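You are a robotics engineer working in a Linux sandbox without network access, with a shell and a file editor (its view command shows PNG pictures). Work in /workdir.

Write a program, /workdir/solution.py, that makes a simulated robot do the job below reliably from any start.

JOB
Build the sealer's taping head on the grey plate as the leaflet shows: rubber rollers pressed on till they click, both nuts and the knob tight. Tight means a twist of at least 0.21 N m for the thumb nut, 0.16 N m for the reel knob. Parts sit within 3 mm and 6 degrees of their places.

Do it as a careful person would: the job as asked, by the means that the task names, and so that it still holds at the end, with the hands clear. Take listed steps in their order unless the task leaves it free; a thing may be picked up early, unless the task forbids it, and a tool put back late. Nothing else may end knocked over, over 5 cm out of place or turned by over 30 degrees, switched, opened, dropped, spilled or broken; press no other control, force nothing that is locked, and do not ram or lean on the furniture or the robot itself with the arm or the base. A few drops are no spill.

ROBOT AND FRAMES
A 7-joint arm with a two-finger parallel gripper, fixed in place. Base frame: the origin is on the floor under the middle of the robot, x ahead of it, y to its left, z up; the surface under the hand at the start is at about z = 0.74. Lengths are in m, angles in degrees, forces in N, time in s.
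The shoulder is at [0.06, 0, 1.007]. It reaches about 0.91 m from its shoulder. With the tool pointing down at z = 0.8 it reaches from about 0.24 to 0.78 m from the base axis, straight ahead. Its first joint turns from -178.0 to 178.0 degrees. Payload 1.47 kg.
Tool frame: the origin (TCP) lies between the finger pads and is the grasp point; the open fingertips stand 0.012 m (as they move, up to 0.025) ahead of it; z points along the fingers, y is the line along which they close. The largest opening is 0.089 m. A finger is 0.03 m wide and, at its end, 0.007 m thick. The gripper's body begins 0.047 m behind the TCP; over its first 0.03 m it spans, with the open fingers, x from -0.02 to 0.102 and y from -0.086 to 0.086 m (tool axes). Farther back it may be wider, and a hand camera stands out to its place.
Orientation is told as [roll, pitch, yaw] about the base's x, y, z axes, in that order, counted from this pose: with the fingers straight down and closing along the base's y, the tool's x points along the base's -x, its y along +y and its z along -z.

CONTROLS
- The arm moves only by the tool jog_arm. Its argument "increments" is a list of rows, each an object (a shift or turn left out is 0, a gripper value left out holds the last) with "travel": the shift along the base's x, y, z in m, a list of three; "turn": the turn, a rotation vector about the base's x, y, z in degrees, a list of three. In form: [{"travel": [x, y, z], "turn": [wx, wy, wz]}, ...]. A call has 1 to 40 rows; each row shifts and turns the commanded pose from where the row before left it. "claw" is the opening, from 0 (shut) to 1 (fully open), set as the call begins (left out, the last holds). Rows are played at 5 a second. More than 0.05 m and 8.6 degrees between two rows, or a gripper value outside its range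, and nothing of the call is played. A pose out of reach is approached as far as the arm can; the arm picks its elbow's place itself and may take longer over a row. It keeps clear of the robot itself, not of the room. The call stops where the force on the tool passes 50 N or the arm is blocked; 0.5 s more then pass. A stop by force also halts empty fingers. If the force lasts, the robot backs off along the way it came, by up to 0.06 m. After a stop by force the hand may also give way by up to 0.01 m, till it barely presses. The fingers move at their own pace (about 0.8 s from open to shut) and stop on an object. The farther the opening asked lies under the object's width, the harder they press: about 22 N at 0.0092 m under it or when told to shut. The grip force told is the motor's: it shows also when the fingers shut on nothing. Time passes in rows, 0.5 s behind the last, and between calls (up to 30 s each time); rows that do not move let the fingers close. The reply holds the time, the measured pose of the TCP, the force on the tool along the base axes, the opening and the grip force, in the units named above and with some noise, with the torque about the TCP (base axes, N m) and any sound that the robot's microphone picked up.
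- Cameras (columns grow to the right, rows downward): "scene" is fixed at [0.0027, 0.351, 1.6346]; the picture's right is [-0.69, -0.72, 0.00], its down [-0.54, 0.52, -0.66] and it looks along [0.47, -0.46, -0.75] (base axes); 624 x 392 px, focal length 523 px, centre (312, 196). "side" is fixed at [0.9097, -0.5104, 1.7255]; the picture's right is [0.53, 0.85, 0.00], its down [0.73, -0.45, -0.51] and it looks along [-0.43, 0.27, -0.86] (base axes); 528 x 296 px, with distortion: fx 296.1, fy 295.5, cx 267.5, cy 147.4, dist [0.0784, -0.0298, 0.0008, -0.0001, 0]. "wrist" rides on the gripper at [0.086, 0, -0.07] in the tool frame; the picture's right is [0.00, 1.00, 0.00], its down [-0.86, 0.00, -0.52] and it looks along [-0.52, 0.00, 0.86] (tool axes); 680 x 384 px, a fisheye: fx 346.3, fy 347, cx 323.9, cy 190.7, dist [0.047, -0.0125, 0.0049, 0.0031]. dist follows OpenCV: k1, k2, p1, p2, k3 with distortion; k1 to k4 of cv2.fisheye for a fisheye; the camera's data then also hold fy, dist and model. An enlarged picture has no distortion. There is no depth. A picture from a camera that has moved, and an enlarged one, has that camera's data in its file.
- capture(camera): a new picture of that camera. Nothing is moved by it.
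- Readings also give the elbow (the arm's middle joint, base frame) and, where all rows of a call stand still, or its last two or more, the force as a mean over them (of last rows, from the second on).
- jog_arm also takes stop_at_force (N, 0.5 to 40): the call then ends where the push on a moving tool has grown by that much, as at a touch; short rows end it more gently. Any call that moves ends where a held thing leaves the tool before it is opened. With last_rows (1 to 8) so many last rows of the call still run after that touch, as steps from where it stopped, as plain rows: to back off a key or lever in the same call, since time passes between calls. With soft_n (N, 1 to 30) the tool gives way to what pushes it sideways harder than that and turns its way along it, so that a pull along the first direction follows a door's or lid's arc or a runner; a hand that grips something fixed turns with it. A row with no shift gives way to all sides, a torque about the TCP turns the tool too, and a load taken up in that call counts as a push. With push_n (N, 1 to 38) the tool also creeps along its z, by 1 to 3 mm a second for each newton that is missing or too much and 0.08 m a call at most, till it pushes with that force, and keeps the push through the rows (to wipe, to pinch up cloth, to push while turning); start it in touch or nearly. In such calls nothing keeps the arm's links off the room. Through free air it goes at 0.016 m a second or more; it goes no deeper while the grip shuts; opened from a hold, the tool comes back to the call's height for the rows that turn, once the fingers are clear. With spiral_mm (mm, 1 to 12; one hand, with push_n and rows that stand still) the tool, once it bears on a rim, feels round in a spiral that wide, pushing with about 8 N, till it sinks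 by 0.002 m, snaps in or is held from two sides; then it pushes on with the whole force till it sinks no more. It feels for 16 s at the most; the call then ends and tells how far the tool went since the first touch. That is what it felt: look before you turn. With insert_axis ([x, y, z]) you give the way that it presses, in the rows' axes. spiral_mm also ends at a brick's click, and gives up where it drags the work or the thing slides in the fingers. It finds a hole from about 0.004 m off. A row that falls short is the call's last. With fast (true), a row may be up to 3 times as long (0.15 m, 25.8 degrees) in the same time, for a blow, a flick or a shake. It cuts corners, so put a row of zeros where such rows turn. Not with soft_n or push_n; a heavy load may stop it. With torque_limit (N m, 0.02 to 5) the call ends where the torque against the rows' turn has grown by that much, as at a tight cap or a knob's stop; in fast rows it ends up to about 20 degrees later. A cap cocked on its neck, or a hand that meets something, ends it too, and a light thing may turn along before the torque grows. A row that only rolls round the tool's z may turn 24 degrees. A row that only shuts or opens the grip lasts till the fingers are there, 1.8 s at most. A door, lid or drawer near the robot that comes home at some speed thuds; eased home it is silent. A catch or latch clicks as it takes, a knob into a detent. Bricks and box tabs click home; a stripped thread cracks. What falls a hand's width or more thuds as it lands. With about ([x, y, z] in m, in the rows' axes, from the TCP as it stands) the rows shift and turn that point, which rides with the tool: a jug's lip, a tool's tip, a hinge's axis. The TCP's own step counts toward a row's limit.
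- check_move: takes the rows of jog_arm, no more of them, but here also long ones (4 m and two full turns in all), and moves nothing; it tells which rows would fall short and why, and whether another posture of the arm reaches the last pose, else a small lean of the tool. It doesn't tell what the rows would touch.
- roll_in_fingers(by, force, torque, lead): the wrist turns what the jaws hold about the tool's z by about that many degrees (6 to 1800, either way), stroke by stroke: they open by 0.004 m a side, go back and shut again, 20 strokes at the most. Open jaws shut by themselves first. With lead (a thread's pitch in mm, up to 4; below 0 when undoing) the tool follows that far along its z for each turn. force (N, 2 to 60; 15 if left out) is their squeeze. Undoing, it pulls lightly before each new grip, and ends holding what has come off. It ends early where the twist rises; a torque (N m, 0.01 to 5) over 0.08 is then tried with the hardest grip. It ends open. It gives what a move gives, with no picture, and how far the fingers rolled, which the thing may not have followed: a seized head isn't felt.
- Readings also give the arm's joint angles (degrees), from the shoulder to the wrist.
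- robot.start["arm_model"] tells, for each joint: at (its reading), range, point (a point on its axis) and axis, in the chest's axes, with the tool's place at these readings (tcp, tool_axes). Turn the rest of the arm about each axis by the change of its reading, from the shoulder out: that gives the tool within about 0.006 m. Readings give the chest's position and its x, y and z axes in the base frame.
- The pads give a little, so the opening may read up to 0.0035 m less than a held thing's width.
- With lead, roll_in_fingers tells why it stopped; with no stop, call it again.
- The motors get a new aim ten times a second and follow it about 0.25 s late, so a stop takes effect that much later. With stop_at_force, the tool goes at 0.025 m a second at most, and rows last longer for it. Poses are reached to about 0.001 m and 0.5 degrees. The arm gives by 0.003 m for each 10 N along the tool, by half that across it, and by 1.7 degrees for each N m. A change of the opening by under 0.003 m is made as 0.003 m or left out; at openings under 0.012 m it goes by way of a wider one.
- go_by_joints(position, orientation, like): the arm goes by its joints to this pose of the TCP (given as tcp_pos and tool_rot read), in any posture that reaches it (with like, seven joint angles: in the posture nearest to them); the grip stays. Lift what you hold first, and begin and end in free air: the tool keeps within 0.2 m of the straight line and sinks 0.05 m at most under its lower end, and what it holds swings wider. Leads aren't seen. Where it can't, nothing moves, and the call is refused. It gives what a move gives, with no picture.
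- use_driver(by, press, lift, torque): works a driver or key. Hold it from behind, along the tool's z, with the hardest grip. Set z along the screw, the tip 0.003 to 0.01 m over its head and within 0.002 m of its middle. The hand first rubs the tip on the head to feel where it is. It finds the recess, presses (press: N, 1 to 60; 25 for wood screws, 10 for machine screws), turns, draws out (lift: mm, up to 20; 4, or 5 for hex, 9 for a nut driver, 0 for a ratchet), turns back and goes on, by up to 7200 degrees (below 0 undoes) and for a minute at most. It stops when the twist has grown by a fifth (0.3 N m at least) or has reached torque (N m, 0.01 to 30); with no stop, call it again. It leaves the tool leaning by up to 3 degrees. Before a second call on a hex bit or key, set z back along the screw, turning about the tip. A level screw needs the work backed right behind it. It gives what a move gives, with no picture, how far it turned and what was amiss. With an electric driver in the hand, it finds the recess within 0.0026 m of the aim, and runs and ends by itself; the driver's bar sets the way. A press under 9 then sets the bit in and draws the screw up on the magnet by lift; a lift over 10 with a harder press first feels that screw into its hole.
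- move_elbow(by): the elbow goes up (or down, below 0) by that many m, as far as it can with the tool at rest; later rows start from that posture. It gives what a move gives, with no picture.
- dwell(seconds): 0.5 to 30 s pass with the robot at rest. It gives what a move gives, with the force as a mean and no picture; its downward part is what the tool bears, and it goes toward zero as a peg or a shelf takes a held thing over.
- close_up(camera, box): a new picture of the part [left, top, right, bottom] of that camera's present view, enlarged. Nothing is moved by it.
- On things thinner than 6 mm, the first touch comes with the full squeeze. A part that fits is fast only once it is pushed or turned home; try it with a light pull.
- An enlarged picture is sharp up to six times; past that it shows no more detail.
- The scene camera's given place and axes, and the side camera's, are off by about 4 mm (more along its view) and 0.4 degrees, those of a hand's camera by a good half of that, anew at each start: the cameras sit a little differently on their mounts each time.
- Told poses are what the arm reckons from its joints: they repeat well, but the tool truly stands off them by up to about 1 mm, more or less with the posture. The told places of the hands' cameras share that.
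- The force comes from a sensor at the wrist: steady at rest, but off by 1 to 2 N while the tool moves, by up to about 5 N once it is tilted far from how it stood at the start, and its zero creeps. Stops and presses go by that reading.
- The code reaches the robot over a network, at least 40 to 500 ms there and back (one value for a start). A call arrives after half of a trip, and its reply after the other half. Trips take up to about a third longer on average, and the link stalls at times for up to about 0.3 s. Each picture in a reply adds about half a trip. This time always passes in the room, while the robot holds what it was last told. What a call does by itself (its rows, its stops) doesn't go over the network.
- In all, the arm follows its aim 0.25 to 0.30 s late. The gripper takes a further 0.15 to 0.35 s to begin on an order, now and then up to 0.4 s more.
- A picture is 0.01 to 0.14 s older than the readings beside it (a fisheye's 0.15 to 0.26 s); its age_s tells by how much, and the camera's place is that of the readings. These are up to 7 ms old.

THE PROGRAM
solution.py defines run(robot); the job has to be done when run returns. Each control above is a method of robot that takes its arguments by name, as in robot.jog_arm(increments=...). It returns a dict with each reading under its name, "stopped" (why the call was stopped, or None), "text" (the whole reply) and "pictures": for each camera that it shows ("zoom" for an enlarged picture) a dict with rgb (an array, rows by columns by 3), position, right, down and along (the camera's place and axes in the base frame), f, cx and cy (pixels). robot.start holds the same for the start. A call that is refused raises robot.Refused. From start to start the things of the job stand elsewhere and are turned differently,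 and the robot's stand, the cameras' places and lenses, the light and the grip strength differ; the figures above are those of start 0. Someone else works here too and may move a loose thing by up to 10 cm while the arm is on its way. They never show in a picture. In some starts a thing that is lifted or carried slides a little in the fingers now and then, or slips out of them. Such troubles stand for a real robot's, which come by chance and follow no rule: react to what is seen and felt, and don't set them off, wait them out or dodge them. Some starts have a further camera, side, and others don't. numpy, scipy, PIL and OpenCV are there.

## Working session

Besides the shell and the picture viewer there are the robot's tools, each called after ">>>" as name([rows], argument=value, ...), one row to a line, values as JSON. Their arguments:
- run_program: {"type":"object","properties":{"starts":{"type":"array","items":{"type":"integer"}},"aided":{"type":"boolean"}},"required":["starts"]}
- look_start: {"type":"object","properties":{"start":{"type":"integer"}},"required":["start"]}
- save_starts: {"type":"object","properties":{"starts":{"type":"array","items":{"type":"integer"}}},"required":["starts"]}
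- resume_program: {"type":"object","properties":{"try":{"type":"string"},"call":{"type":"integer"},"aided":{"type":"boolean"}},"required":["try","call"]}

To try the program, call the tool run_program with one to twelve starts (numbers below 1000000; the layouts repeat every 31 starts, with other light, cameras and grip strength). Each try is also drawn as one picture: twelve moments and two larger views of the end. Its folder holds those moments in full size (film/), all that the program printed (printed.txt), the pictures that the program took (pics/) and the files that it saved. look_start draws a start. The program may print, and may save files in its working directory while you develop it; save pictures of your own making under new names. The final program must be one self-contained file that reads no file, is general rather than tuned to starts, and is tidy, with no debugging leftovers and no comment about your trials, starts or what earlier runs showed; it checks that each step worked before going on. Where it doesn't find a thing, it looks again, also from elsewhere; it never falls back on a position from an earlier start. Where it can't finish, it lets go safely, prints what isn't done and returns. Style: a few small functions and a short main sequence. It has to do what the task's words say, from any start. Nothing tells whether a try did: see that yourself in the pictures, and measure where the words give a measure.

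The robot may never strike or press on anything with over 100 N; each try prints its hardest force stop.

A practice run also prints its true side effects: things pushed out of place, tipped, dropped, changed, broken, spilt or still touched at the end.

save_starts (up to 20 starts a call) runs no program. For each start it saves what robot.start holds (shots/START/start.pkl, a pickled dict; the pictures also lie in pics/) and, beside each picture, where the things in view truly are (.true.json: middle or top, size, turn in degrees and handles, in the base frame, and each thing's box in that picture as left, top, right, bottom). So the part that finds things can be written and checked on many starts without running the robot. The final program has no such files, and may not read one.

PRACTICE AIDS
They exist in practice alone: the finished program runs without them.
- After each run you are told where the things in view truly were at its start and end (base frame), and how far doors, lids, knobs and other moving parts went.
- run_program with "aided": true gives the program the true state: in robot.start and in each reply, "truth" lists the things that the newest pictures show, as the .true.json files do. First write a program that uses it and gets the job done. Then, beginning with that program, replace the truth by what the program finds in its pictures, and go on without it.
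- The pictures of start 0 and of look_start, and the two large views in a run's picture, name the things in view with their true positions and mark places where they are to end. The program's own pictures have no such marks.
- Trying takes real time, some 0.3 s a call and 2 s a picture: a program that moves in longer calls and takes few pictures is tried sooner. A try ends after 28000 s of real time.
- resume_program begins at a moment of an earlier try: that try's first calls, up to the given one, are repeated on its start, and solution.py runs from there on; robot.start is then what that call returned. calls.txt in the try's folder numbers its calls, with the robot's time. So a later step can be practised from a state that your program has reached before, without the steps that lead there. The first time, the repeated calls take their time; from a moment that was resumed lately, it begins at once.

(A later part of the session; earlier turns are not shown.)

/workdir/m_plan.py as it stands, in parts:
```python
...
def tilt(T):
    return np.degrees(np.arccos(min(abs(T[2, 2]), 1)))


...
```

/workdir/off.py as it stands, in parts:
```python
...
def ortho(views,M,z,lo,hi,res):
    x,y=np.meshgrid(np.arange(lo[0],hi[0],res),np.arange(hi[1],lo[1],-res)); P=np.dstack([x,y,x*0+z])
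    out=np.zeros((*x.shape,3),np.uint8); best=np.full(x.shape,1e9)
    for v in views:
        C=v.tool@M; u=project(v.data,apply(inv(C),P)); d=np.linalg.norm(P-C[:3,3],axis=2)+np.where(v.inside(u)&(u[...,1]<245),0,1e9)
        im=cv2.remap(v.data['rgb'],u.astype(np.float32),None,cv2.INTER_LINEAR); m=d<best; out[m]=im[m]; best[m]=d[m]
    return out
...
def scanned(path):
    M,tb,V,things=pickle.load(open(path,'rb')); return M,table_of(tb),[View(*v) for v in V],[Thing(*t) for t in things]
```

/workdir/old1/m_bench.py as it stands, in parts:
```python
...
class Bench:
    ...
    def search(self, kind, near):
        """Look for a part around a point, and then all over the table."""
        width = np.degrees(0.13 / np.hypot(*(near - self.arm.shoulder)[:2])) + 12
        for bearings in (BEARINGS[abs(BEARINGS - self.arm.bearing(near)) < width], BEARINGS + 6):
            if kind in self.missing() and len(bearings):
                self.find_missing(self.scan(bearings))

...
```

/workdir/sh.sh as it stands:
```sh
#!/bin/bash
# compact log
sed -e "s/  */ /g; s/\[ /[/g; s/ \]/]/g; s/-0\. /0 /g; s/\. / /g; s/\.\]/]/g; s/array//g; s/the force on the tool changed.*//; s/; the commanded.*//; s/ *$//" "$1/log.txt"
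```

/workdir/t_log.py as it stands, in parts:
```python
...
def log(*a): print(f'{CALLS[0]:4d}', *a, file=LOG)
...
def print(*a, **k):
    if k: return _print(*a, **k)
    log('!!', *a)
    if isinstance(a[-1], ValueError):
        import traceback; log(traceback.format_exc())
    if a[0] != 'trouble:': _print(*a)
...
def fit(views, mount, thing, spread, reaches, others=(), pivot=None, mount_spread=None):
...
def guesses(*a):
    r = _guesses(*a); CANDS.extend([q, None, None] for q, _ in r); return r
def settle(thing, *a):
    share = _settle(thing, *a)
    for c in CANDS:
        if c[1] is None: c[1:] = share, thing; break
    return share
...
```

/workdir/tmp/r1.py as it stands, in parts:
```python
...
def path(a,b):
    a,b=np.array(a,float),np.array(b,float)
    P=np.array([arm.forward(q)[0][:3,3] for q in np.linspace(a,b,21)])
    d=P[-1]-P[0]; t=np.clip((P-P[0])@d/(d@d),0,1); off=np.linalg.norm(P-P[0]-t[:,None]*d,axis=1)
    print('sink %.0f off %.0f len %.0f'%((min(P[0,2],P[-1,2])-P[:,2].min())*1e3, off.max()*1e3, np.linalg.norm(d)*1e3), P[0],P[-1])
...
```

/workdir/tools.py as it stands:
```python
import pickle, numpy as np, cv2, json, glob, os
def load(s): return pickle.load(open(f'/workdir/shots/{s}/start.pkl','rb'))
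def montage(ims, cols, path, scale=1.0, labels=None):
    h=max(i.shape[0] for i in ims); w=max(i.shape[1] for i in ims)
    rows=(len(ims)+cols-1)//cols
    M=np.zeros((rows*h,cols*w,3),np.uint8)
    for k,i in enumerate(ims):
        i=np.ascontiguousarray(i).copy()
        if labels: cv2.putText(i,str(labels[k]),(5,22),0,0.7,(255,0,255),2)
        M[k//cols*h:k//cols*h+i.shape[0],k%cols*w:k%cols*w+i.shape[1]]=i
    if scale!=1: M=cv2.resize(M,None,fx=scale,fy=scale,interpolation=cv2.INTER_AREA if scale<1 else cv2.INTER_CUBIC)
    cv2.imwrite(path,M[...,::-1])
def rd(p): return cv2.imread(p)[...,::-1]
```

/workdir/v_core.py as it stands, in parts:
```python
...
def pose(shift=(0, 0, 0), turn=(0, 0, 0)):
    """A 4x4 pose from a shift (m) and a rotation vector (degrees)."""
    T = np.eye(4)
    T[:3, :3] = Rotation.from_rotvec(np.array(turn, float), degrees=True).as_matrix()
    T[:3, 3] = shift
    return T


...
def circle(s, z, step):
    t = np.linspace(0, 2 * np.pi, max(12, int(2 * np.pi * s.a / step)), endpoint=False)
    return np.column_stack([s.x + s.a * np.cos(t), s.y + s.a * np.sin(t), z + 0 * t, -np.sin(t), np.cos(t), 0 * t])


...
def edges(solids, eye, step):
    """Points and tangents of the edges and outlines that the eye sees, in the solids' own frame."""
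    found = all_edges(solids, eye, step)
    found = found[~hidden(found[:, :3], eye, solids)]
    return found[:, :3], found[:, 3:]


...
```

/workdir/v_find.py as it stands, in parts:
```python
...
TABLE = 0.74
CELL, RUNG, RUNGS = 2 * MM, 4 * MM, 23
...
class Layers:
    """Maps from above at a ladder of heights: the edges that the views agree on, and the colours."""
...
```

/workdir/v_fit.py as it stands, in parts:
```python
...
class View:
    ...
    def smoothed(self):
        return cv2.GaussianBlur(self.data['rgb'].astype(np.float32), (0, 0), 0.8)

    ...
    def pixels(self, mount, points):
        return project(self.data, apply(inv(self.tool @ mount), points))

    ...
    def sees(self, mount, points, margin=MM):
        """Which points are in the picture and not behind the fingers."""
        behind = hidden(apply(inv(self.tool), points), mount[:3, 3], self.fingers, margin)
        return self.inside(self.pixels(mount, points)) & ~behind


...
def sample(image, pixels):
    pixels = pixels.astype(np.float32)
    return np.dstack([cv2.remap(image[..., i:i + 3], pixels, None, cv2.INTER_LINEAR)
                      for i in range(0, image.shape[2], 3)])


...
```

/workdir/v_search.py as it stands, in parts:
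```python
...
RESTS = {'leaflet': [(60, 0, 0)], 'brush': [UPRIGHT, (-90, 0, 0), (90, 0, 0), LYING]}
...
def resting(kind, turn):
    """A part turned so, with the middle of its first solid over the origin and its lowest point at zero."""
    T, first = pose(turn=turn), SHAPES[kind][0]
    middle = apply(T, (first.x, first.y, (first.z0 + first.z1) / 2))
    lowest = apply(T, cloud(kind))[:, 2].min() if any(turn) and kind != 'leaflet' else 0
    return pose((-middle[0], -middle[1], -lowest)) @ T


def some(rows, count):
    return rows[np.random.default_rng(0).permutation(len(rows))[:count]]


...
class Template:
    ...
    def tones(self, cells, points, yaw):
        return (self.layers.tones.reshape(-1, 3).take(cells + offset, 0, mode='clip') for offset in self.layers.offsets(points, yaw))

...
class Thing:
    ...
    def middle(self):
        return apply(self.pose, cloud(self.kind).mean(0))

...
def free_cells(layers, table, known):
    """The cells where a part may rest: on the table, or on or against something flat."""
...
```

```bash
cd /workdir && cat > tmp/n1.py <<'E'
import sys; sys.path.insert(0,'/workdir')
from off import *
from multiprocessing import Pool
C=[(169,n,'spacer',(434,403)) for n in (224,278,326,476,565)]+[(169,n,'spacer',(412,370)) for n in (593,675,708)]+[(163,n,'spacer',(462,606)) for n in (323,389)]+[(172,n,'knob',(334,-479)) for n in (714,756,808,825)]+[(171,455,'nut',(0,0)),(166,247,'spacer',(609,-91)),(163,116,'short arm',(66,476)),(163,149,'short arm',(66,476)),(172,544,'brush',(456,-492))]
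def near(V,M,t): return sorted(V,key=lambda v:np.linalg.norm((v.tool@M)[:3,3]-t.middle))[:3]
def work(c):
    s,n,kind,xy=c; d=f'/workdir/runs/027_start{s}/'
    M,tb,V,known=scanned(d+f'scan{n:04d}.pkl'); V0=scanned(sorted(glob.glob(d+'scan*.pkl'))[0])[2]
    L=Layers(V,M,tb.white); turns=RESTS[kind]; cells=free_cells(L,tb,known); F=[]; tree=cKDTree(np.vstack([k.points for k in known]))
    for turn in turns:
        for score,place in guesses(L,kind,resting(kind,turn),cells,8):
            t=Thing(kind,place); sh=settle(t,near(V,M,t),M,known,(4,3,2,1.5))
            old=fit(near(V0,M,t),M,t,(.5,.5,.03,.03,.03,.5),(2,1.5),known)[2]
            pen=np.mean(tree.query(t.points,distance_upper_bound=.003)[0]<.002)
            F.append((score+1.5*sh-.2*(turn!=turns[0]),sh,old,pen,np.hypot(*(t.middle[:2]*1e3-xy))<14,t.middle*1e3,tilt(t.pose)))
    F.sort(key=lambda f:-f[0]); F=[f for k,f in enumerate(F) if k<4 or f[4] and k<12]
    return f'{s} {n} {kind}: '+' '.join(('*' if f[4] else '')+'%.2f(n%.2f o%.2f p%.2f)'%f[:4] for f in F)
if __name__=='__main__':
    for r in Pool(2).imap(work,C): print(r,flush=True)
E
time python3 tmp/n1.py
```

```text
169 224 spacer: 1.29(n0.39 o0.08 p0.00) 1.08(n0.17 o0.12 p0.06) 1.00(n0.08 o0.05 p0.00) 0.99(n0.09 o0.06 p0.03)
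169 278 spacer: 1.22(n0.34 o0.21 p0.00) 1.21(n0.27 o0.00 p0.00) *1.06(n0.27 o0.07 p0.00) 1.02(n0.20 o0.16 p0.04)
169 326 spacer: 1.24(n0.33 o0.10 p0.00) 1.18(n0.43 o0.37 p0.21) *1.04(n0.34 o0.06 p0.00) 1.04(n0.29 o0.09 p0.00)
169 476 spacer: 1.23(n0.36 o0.05 p0.00) 1.23(n0.33 o0.17 p0.00) 1.13(n0.38 o0.46 p0.20) *1.07(n0.30 o0.08 p0.00)
169 565 spacer: 1.24(n0.33 o0.11 p0.00) *1.13(n0.37 o0.03 p0.00) 1.08(n0.33 o0.15 p0.00) 1.01(n0.08 o0.08 p0.00)
169 593 spacer: *1.27(n0.36 o0.00 p0.00) 1.24(n0.45 o0.48 p0.22) 1.16(n0.31 o0.12 p0.01) 1.03(n0.11 o0.05 p0.00)
169 675 spacer: 1.12(n0.35 o0.47 p0.18) *1.02(n0.28 o0.00 p0.00) 0.94(n0.25 o0.24 p0.02) 0.88(n0.07 o0.03 p0.00)
169 708 spacer: 1.15(n0.31 o0.21 p0.00) 0.97(n0.15 o0.16 p0.00) 0.95(n0.05 o0.02 p0.07) 0.92(n0.07 o0.09 p0.00) *0.91(n0.16 o0.00 p0.00)
163 323 spacer: 1.56(n0.59 o0.16 p0.00) *1.41(n0.38 o0.03 p0.00) 1.38(n0.44 o0.00 p0.08) 1.11(n0.34 o0.00 p0.16)
163 389 spacer: 1.60(n0.57 o0.21 p0.00) *1.32(n0.33 o0.02 p0.00) 1.19(n0.31 o0.01 p0.15) 1.11(n0.13 o0.03 p0.04)
172 714 knob: *1.32(n0.39 o0.01 p0.00) 1.26(n0.36 o0.15 p0.01) 1.21(n0.38 o0.05 p0.01) 1.11(n0.29 o0.04 p0.05) *0.88(n0.13 o0.01 p0.00) *0.64(n0.10 o0.01 p0.00)
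172 756 knob: 1.39(n0.48 o0.01 p0.08) *1.18(n0.31 o0.01 p0.00) 1.18(n0.38 o0.00 p0.14) 1.01(n0.24 o0.00 p0.02) *0.93(n0.11 o0.01 p0.00) *0.84(n0.15 o0.01 p0.00) *0.79(n0.23 o0.00 p0.00)
172 808 knob: 1.24(n0.34 o0.03 p0.04) *1.24(n0.35 o0.00 p0.00) 0.87(n0.15 o0.08 p0.06) 0.85(n0.17 o0.05 p0.05) *0.83(n0.09 o0.01 p0.00) *0.80(n0.17 o0.01 p0.00) *0.67(n0.17 o0.01 p0.00)
172 825 knob: 1.69(n0.51 o0.00 p0.01) 1.50(n0.40 o0.01 p0.00) 1.45(n0.39 o0.01 p0.01) 1.43(n0.34 o0.05 p0.00) *1.27(n0.24 o0.00 p0.00) *0.94(n0.16 o0.01 p0.00) *0.79(n0.14 o0.00 p0.00) *0.66(n0.15 o0.00 p0.00)
171 455 nut: 1.42(n0.46 o0.10 p0.01) 1.40(n0.48 o0.01 p0.02) 1.40(n0.45 o0.01 p0.02) 1.39(n0.47 o0.13 p0.01)
166 247 spacer: *1.41(n0.37 o0.03 p0.05) 1.28(n0.14 o0.01 p0.02) 1.26(n0.14 o0.02 p0.02) 1.19(n0.15 o0.02 p0.03)
163 116 short arm: 1.33(n0.32 o0.24 p0.04) 1.29(n0.27 o0.21 p0.00) 1.28(n0.27 o0.12 p0.00) 1.27(n0.26 o0.13 p0.00)
163 149 short arm: *1.53(n0.42 o0.00 p0.00) 1.32(n0.26 o0.19 p0.00) 1.27(n0.27 o0.20 p0.00) 1.25(n0.24 o0.21 p0.00)
172 544 brush: *1.36(n0.42 o0.02 p0.03) 0.72(n0.25 o0.00 p0.01) 0.36(n0.09 o0.00 p0.00) *0.36(n0.14 o0.01 p0.00)
real	1m9.002s
user	2m13.890s
sys	0m1.729s
```

```bash
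cd /workdir && cat > tmp/n2.py <<'E'
import sys; sys.path.insert(0,'/workdir/tmp')
from n1 import *
def look(V,M,t,pts):
    tot=np.zeros((len(pts),3)); n=np.zeros(len(pts))
    for v in near(V,M,t)[:2]:
        w=v.sees(M,pts,.004); tot+=sample(tones(v.smoothed(),(0,0)),v.pixels(M,pts)[None])[0]*w[:,None]; n+=w
    return tot/(n[:,None]+1e-9),n>0
def work(c):
    s,n,kind,xy=c; d=f'/workdir/runs/027_start{s}/'
    M,tb,V,known=scanned(d+f'scan{n:04d}.pkl'); V0=scanned(sorted(glob.glob(d+'scan*.pkl'))[0])[2]
    L=Layers(V,M,tb.white); turns=RESTS[kind]; cells=free_cells(L,tb,known); F=[]; tree=cKDTree(np.vstack([k.points for k in known]))
    for turn in turns:
        for score,place in guesses(L,kind,resting(kind,turn),cells,8):
            t=Thing(kind,place); sh=settle(t,near(V,M,t),M,known,(4,3,2,1.5))
            pts=some(t.points,200); (a,va),(b,vb)=look(V,M,t,pts),look(V0,M,t,pts); ok=va&vb
            diff=np.linalg.norm(a-b,axis=1)[ok]; 
            i,j,r=np.round((pts-[*L.corner,TABLE])/[CELL,CELL,RUNG]).astype(int).T; ax=t.pose[:2,2]
            inner=(L.edges[r.clip(0,22),i,j]*np.exp(-2j*np.arctan2(ax[1],ax[0]))).real.mean()
            F.append((score+1.5*sh-.2*(turn!=turns[0]),np.median(diff) if ok.any() else -1,inner,0,np.hypot(*(t.middle[:2]*1e3-xy))<14,t.middle*1e3,tilt(t.pose)))
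    F.sort(key=lambda f:-f[0]); F=[f for k,f in enumerate(F) if k<4 or f[4] and k<6]
    return f'{s} {n} {kind}: '+' '.join(('*' if f[4] else '')+'%.2f(d%.2f i%.2f)'%f[:3] for f in F)
if __name__=='__main__':
    for r in Pool(2).imap(work,C): print(r,flush=True)
E
time python3 tmp/n2.py; cat > tmp/v1.py <<'E'
import sys; sys.path.insert(0,'/workdir')
from off import *
M,tb,V,things=scanned('runs/027_start172/scan0825.pkl')
a=ortho(V,M,.765,(.28,-.53),(.72,.0),.0008)
for x,y in ((559,-107),(572,-309),(334,-479)): cv2.circle(a,(int((x-280)/.8),int(-y/.8)),32,(255,0,255),1)
M,tb,V,things=scanned('runs/027_start171/scan0455.pkl')
b=ortho(V,M,.765,(.35,.05),(.79,.58),.0008)
for x,y in ((565,330),(589,305)): cv2.circle(b,(int((x-350)/.8),int((580-y)/.8)),22,(255,0,255),1)
montage([a,b],2,'tmp/a.png')
E
python3 tmp/v1.py
```

```text
169 224 spacer: 1.29(d0.02 i0.13) 1.08(d0.06 i0.11) 1.00(d0.26 i-0.18) 0.99(d0.07 i0.07)
169 278 spacer: 1.22(d0.06 i0.08) 1.21(d0.20 i-0.14) *1.06(d0.24 i0.73) 1.02(d0.11 i-0.19)
169 326 spacer: 1.24(d0.03 i0.17) 1.18(d0.02 i0.38) *1.04(d0.19 i0.66) 1.04(d0.03 i0.12)
169 476 spacer: 1.23(d0.37 i-0.30) 1.23(d0.04 i0.14) 1.13(d0.03 i0.42) *1.07(d0.22 i0.66)
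169 565 spacer: 1.24(d0.03 i0.19) *1.13(d0.23 i0.65) 1.08(d0.03 i0.01) 1.01(d0.04 i-0.55)
169 593 spacer: *1.27(d0.21 i0.67) 1.24(d0.07 i0.35) 1.16(d0.17 i-0.45) 1.03(d0.09 i0.12)
169 675 spacer: 1.12(d0.07 i0.38) *1.02(d0.15 i0.61) 0.94(d0.04 i0.54) 0.88(d0.15 i-0.51)
169 708 spacer: 1.15(d0.03 i0.20) 0.97(d0.03 i0.09) 0.95(d0.05 i0.06) 0.92(d0.15 i-0.40) *0.91(d0.15 i0.63)
163 323 spacer: 1.56(d0.05 i0.21) *1.41(d0.27 i0.55) 1.38(d0.12 i0.22) 1.11(d0.12 i-0.22)
163 389 spacer: 1.60(d0.03 i0.21) *1.32(d0.22 i0.58) 1.19(d0.16 i0.29) 1.11(d0.07 i-0.12)
172 714 knob: *1.32(d0.92 i-0.02) 1.26(d0.33 i-0.60) 1.21(d0.43 i-0.33) 1.11(d0.48 i-0.54)
172 756 knob: 1.39(d0.30 i-0.70) *1.18(d0.93 i-0.11) 1.18(d0.36 i-0.69) 1.01(d0.22 i-0.41)
172 808 knob: 1.24(d0.37 i-0.67) *1.24(d1.00 i-0.10) 0.87(d0.59 i-0.68) 0.85(d0.35 i-0.50) *0.83(d0.81 i-0.12) *0.80(d0.85 i0.08)
172 825 knob: 1.69(d0.25 i-0.62) 1.50(d0.26 i-0.61) 1.45(d0.27 i-0.67) 1.43(d0.19 i-0.47)
171 455 nut: 1.42(d0.31 i-0.88) 1.40(d0.33 i-0.89) 1.40(d0.33 i-0.89) 1.39(d0.40 i-0.89)
166 247 spacer: *1.41(d0.41 i0.66) 1.28(d0.03 i0.09) 1.26(d0.04 i-0.14) 1.19(d0.04 i-0.10)
163 116 short arm: 1.33(d0.03 i-0.41) 1.29(d0.08 i-0.43) 1.28(d0.05 i-0.54) 1.27(d0.04 i-0.54)
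163 149 short arm: *1.53(d0.22 i-0.06) 1.32(d0.07 i-0.43) 1.27(d0.04 i-0.29) 1.25(d0.06 i-0.52)
172 544 brush: *1.36(d1.01 i0.33) 0.72(d0.38 i0.41) 0.36(d0.11 i0.28) *0.36(d0.96 i0.12)
real	1m1.310s
user	1m58.885s
sys	0m1.884s
```

View /workdir/tmp/a.png

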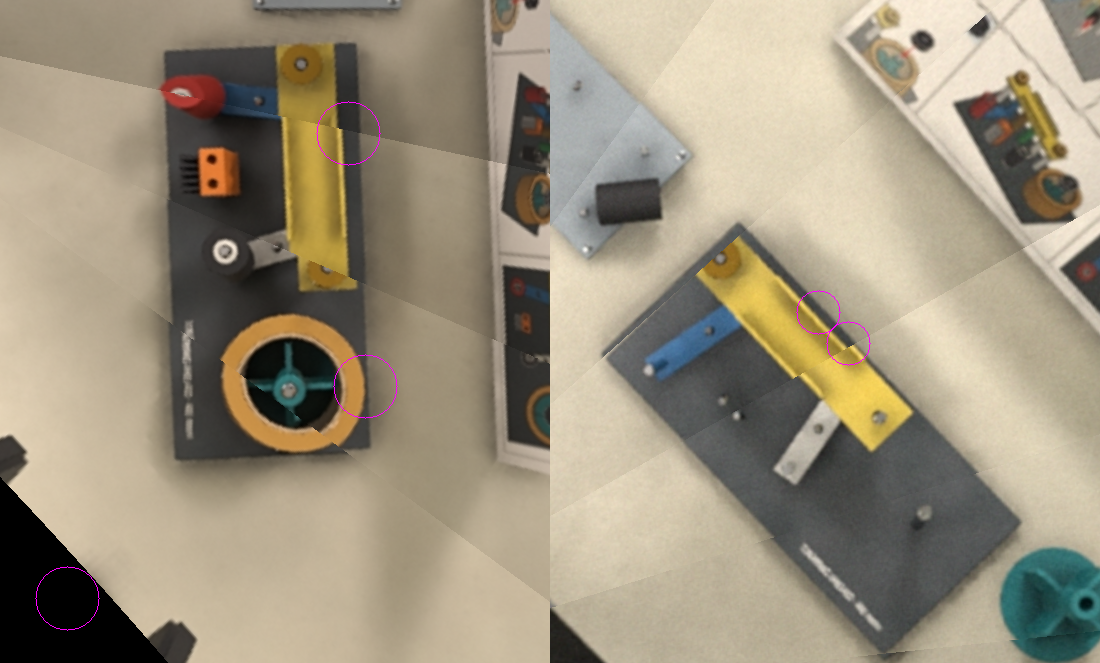

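```bash
cd /workdir && for s in 025_start130 025_start124 025_start129 025_start133; do ./sh.sh runs/$s | grep -A3 " s8 .* z 11[3-9]" | grep "load\|s8" | cut -c1-100; done; ./sh.sh runs/027_start174 | grep -A2 " s8 .* z 11[0-9]" | grep "load knob\|s8" | tail -8 | cut -c1-100; ./sh.sh runs/025_start133 | grep -B4 askew | cut -c1-100; for d in runs/02[57]_*; do echo -n "$(basename $d | cut -d_ -f2) "; ./sh.sh $d | awk '/STEP/{k=$3} / s10 /{match($0,/z [0-9.]+/); printf "%s%s ", substr(k,1,2), substr($0,RSTART+2,RLENGTH-4)}' | cut -c1-200; echo; done
```

```text
 214 jog_ s8 F [0.1 -0.6 0.3] z 113.4 w 27.6 g 28 row 4:
 217 load nut [2.5 0 -1.1 -0.1 -4.8 0] 0.41 0.56
 219 jog_ s8 F [-0.2 0.2 -0.2] z 113.8 w 28.1 g 25 row 3:
 222 load nut [1.7 0 -1.1 0 -2.7 -0] 0.50 0.65
 224 jog_ s8 F [0.5 0.4 0.2] z 108.8 w 28.1 g 25 row 4:
 293 jog_ s8 F [1.1 3.5 -7.5] z 118.3 w 27.5 g 28 row 4:
 300 load nut [0 -0.1 0 0 0 -0] 0.59 0.60
 588 jog_ s8 F [0.6 -0.1 -0.6] z 113.6 w 27.6 g 28 row 4:
 954 jog_ s8 F [0.8 -0.6 0] z 113.9 w 39.9 g 27 row 4:
 957 load knob [-1.8 0 -0.1 -0.1 0 0] 0.45 0.46
 959 jog_ s8 F [0.6 -0.2 0] z 113.1 w 39.9 g 28 row 4:
 962 load knob [-0.4 0.1 0 0 -0.3 -0] 0.42 0.43
 964 jog_ s8 F [0.6 -0.1 -0.2] z 113.5 w 39.9 g 28 row 4:
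 967 load knob [0.8 -0.3 0 0 0.2 0] 0.41 0.41
 969 jog_ s8 F [0.3 0.3 -0.4] z 110.8 w 39.5 g 27 row 4:
 776 fit confirm knob [0.2 0.1 0 0 0 0] 0.52
 779 jog_ shut F [-0.2 -0.1 0.2] z 28.6 w 39.9 g 27
 783 load knob [-6.2 -0.1 5.8 0.1 0.1 0] 0.33 0.45 TRUE [6.1 1.2 6.2] tilt 1/0
 783 fit take_aim plate [0.5 -1.1 0 0 0 -0] 0.76
 783 !! trouble: the knob sits askew in the fingers
start124 lo71 sp72 co98 co95 re119 re69 bl70 

start126 
start127 kn70 sp73 co102 re70 bl120 bl69 

start128 lo70 kn69 sp72 re70 bl70 

start129 
start130 sh70 kn69 sp72 sp78 re70 bl79 br87 br87 br87 br87 br87 br87 br63 

start131 sp73 re71 bl70 

start133 re70 bl70 

start134 sp72 re69 br61 

start135 
start136 lo70 sh70 gu71 sp73 co97 re68 bl72 br62 

start137 lo70 sh70 sp73 sp72 co101 co101 co101 co101 co110 co100 co95 co98 re68 bl68 br61 

start156 kn125 gu125 gu125 gu125 gu125 gu125 gu125 gu125 gu125 gu125 gu125 gu125 gu125 gu125 gu125 gu125 sp72 sp148 sp148 sp148 sp148 sp148 sp148 sp148 sp148 sp148 sp148 sp148 sp148 sp147 sp147 sp147 sp148 sp1

start163 
start166 co98 re68 bl70 

start169 co98 re70 

start170 
start171 sp72 re119 bl70 

start172 lo70 sh70 re69 

start174 sp72 bl71 
```

```bash
cd /workdir && ./sh.sh runs/025_start130 | sed -n '/STEP brush/,/seat brush/p' | cut -c1-110 | head -32; ./sh.sh runs/025_start137 | sed -n '/STEP cover/,/seat cover/p' | cut -c1-110 | head -36
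```

```text
 357 STEP brush clock 761 wall 990 cpu 83
 357 TAKE brush [274.6 -46.3 764.2] tilt 10/0 [-17 -26 0 174 14 38 46]
 361 fit confirm brush [-1.3 -0.4 0 0 0 0.9] 0.70
 364 fit confirm brush [0.5 0.2 0 0 0 -0.3] 0.63
 367 jog_ shut F [0.2 -0.9 0.8] z 49.2 w 33.9 g 28
 371 load brush [-0.1 0.1 -0.1 0 -0.4 0] 0.53 0.55
 373 jog_ s4 F [0.4 -0.4 1.4] z 49.3 w 33.9 g 28 row 10:
 375 STEP brush clock 800 wall 1026 cpu 85
 375 TAKE brush [341.1 158.5 764.2] tilt 0/0 [29 -8 0 160 0 28 -1]
 379 fit confirm brush [1.1 0.5 0 0 0 -0.1] 0.66
 382 fit confirm brush [0.3 0.3 0 0 0 0.1] 0.72
 385 jog_ shut F [0.2 -0.6 1] z 49.6 w 33.9 g 28
 389 load brush [2.9 0.3 0 -0.1 -0.7 0] 0.43 0.49 TRUE [2.4 -0.7 -1.9] tilt 4/1
 389 fit take_aim plate [0.1 0.4 0 0 0 -0] 0.68
 391 jog_ s10 F [0.4 -0.7 0.7] z 87.8 w 33.9 g 28 row 3:
 394 load brush [0.1 0 0 -0.1 -0.6 0] 0.47 0.49 TRUE [2.4 -0.5 -2.1] tilt 3/0
 394 fit take_aim plate [0 0 0 0 0 -0] 0.80
 396 jog_ s10 F [-0.7 -0.5 1.2] z 87.4 w 33.9 g 28 row 3:
 399 load brush [0 0 0 0 -0.3 -0.1] 0.46 0.48 TRUE [1.7 -0.6 -2.5] tilt 3/1
 399 fit take_aim plate [-0.1 0.4 0 0 0 -0] 0.75
 401 jog_ s10 F [0.7 -0.5 0.2] z 87.5 w 33.9 g 28 row 3:
 404 load brush [-0.4 0 0 -0.1 0 0] 0.50 0.49
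 404 fit take_aim plate [0 -0.2 0 0 0 -0] 0.68
 406 jog_ s10 F [0.1 -0.4 1.2] z 87.4 w 33.9 g 28 row 3:
 409 load brush [0 0 0 -0.1 0.1 -0.1] 0.48 0.50
 409 fit take_aim plate [-0.2 -0.1 0 0 0 -0] 0.65
 411 jog_ s10 F [0.3 0.1 0.9] z 87.6 w 33.9 g 28 row 3:
 414 load brush [-0.2 0 0 -0.1 0.1 0] 0.48 0.49
 414 fit take_aim plate [0.1 0.2 0 0 0 -0] 0.80
 416 jog_ s10 F [0.9 -0.4 0.8] z 87.3 w 33.9 g 27 row 2:
 419 load brush [-0.1 0 0.1 0 0.1 -0.1] 0.49 0.49
 419 fit take_aim plate [0.1 -0.2 0 0 0 -0] 0.75
 178 STEP cover clock 414 wall 633 cpu 65
 178 TAKE cover [273.8 -189.8 744.7] tilt 0/0 [-42 -7 0 166 -1 21 61]
 183 fit confirm cover [-0.2 -0.6 0 0.1 0 0.1] 0.91
 186 fit confirm cover [-0.5 -1.8 0 0.1 0 0.1] 0.44 TRUE [-10.1 -49.9 -0.1] tilt 0/0
 189 jog_ shut F [0.4 -0.2 1.6] z 26.0 w 40.0 g 27
 193 load cover [-0.2 0.3 -0.2 0 -0.6 -0.1] 0.35 0.40 TRUE [2.7 -50.5 -0.4] tilt 0/0
 193 fit take_aim plate [-0.4 -0.5 0 0 0 0.1] 0.83
 195 jog_ s10 F [0.5 -0.7 1.2] z 101.5 w 40.0 g 28 row 6:
 198 load cover [9.9 -0.1 -1 0.1 8.8 0.3] 0.25 0.49 TRUE [1.3 -36.8 4.5] tilt 7/8
 198 fit take_aim plate [0.1 0.3 0 0 0 0.1] 0.85
 200 jog_ s10 F [-0.1 -0.1 2.7] z 101.2 w 40.0 g 28 row 7:
 203 load cover [11.2 0.2 -3 -0.2 9 -0.5] 0.25 0.45 TRUE [1 -21.7 3.2] tilt 8/9
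 203 fit take_aim plate [0.1 -0.4 0 0 0 -0] 0.81
 205 jog_ s10 F [0.6 -0.6 1.7] z 101.9 w 40.0 g 28 row 6:
 208 load cover [-1.3 -0.2 -0.4 0 5.9 0.3] 0.16 0.42 TRUE [1.5 -21.2 2.2] tilt 6/5
 208 fit take_aim plate [-0.5 -0.5 0 0 0 -0.1] 0.77
 210 jog_ s10 F [0.2 -0.5 1.5] z 101.5 w 40.0 g 28 row 6:
 213 load cover [15.9 0.1 -9.6 0.1 6.4 0.1] 0.21 0.69
 213 fit take_aim plate [-0.5 0 0 0 0 0] 1.00 TRUE [1 -2.6 -0.9] tilt 0/0
 215 jog_ s10 F [0.1 -0.7 1.4] z 110.3 w 40.0 g 28 row 4:
 218 load cover [4.7 0 -0.7 0.2 -12.3 -0.1] 0.20 0.86
 218 fit take_aim plate [0.2 -0.2 0 0 0 -0.1] 0.72 TRUE [1.2 -2.4 -0.9] tilt 0/0
 220 jog_ s10 F [1.3 -0.5 -0.4] z 100.3 w 40.0 g 28 row 7:
 223 load cover [-0.3 0.1 -0.1 0 1.2 -0.2] 0.77 0.77
 223 fit take_aim plate [0.6 0.5 0 0 0 0.1] 0.78
 225 jog_ s10 F [0.2 -0.7 0.9] z 95.5 w 40.0 g 28 row 7:
 228 seat cover 3.5 0.67
 228 STEP cover clock 509 wall 750 cpu 72
 228 TAKE cover [474.7 -28.8 818.2] tilt 0/0 [-4 1 0 139 0 40 84]
 232 fit confirm cover [1.6 -4.1 0 0 0 -0.1] 0.76 TRUE [-0.4 2.8 -3.6] tilt 0/0
 235 fit confirm cover [0.6 0.4 0 0 0 -0] 0.53 TRUE [-1 2.5 -3.6] tilt 0/0
 238 jog_ shut F [0.5 -0.6 0.8] z 98.9 w 40.0 g 28
 241 load cover [-2.6 0.2 3.5 -0.1 -0.1 -0] 0.55 0.88
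 241 fit take_aim plate [-0.2 0.5 0 0 0 0.1] 0.83
 243 jog_ s10 F [0 -0.8 1.9] z 98.9 w 40.0 g 27 row 7:
 246 seat cover 0.3 0.91
```

```bash
cd /workdir && python3 - <<'E'
import re,glob,collections,numpy as np
S=collections.defaultdict(list)
for f in glob.glob('runs/02[57]_*/log.txt'):
    if '156' in f: continue
    lying=False
    for l in open(f):
        m=re.search(r'TAKE .*tilt \d+/(\d+)',l)
        if m: lying=45<int(m[1])<135
        m=re.search(r'(?:fit confirm|conf) ([a-z ]+?) \[.*?\] (\d\.\d\d)',l)
        if m and 'TRUE' not in l: S[m[1]+(' L' if lying else '')].append(float(m[2]))
for k,v in sorted(S.items()): print(k,len(v),np.sort(v)[:6],np.median(v))
E
```

```text
black roller 30 [0.93 0.93 0.95 0.95 0.96 0.96] 0.99
black roller L 61 [0.82 0.86 0.93 0.94 0.94 0.94] 0.96
brush 45 [0.4  0.63 0.65 0.66 0.66 0.67] 0.9
brush L 2 [0.85 0.86] 0.855
cover 37 [0.53 0.58 0.83 0.86 0.9  0.9 ] 0.92
guide roller 32 [0.94 0.96 0.96 0.97 0.98 0.98] 0.99
guide roller L 1 [0.91] 0.91
hub 40 [0.75 0.78 0.79 0.8  0.8  0.8 ] 0.84
knob 53 [0.38 0.43 0.46 0.5  0.51 0.51] 0.55
knob L 2 [0.56 0.63] 0.595
knurled roller 34 [0.83 0.86 0.86 0.86 0.86 0.87] 0.89
knurled roller L 3 [0.8  0.93 0.94] 0.93
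long arm 40 [0.92 0.93 0.94 0.94 0.94 0.94] 0.96
nut 126 [0.28 0.41 0.42 0.46 0.5  0.53] 0.72
nut L 7 [0.65 0.69 0.7  0.74 0.84 0.84] 0.74
red roller 34 [0.9  0.91 0.91 0.92 0.93 0.93] 0.98
red roller L 36 [0.8  0.85 0.92 0.92 0.92 0.95] 0.99
short arm 40 [0.84 0.88 0.88 0.88 0.88 0.89] 0.95
short arm L 6 [0.83 0.85 0.87 0.88 0.92 0.93] 0.875
spacer 72 [0.81 0.85 0.85 0.86 0.87 0.87] 0.93
spacer L 13 [0.25 0.76 0.84 0.87 0.89 0.92] 0.92
tape 58 [0.81 0.88 0.89 0.91 0.92 0.92] 0.97
```

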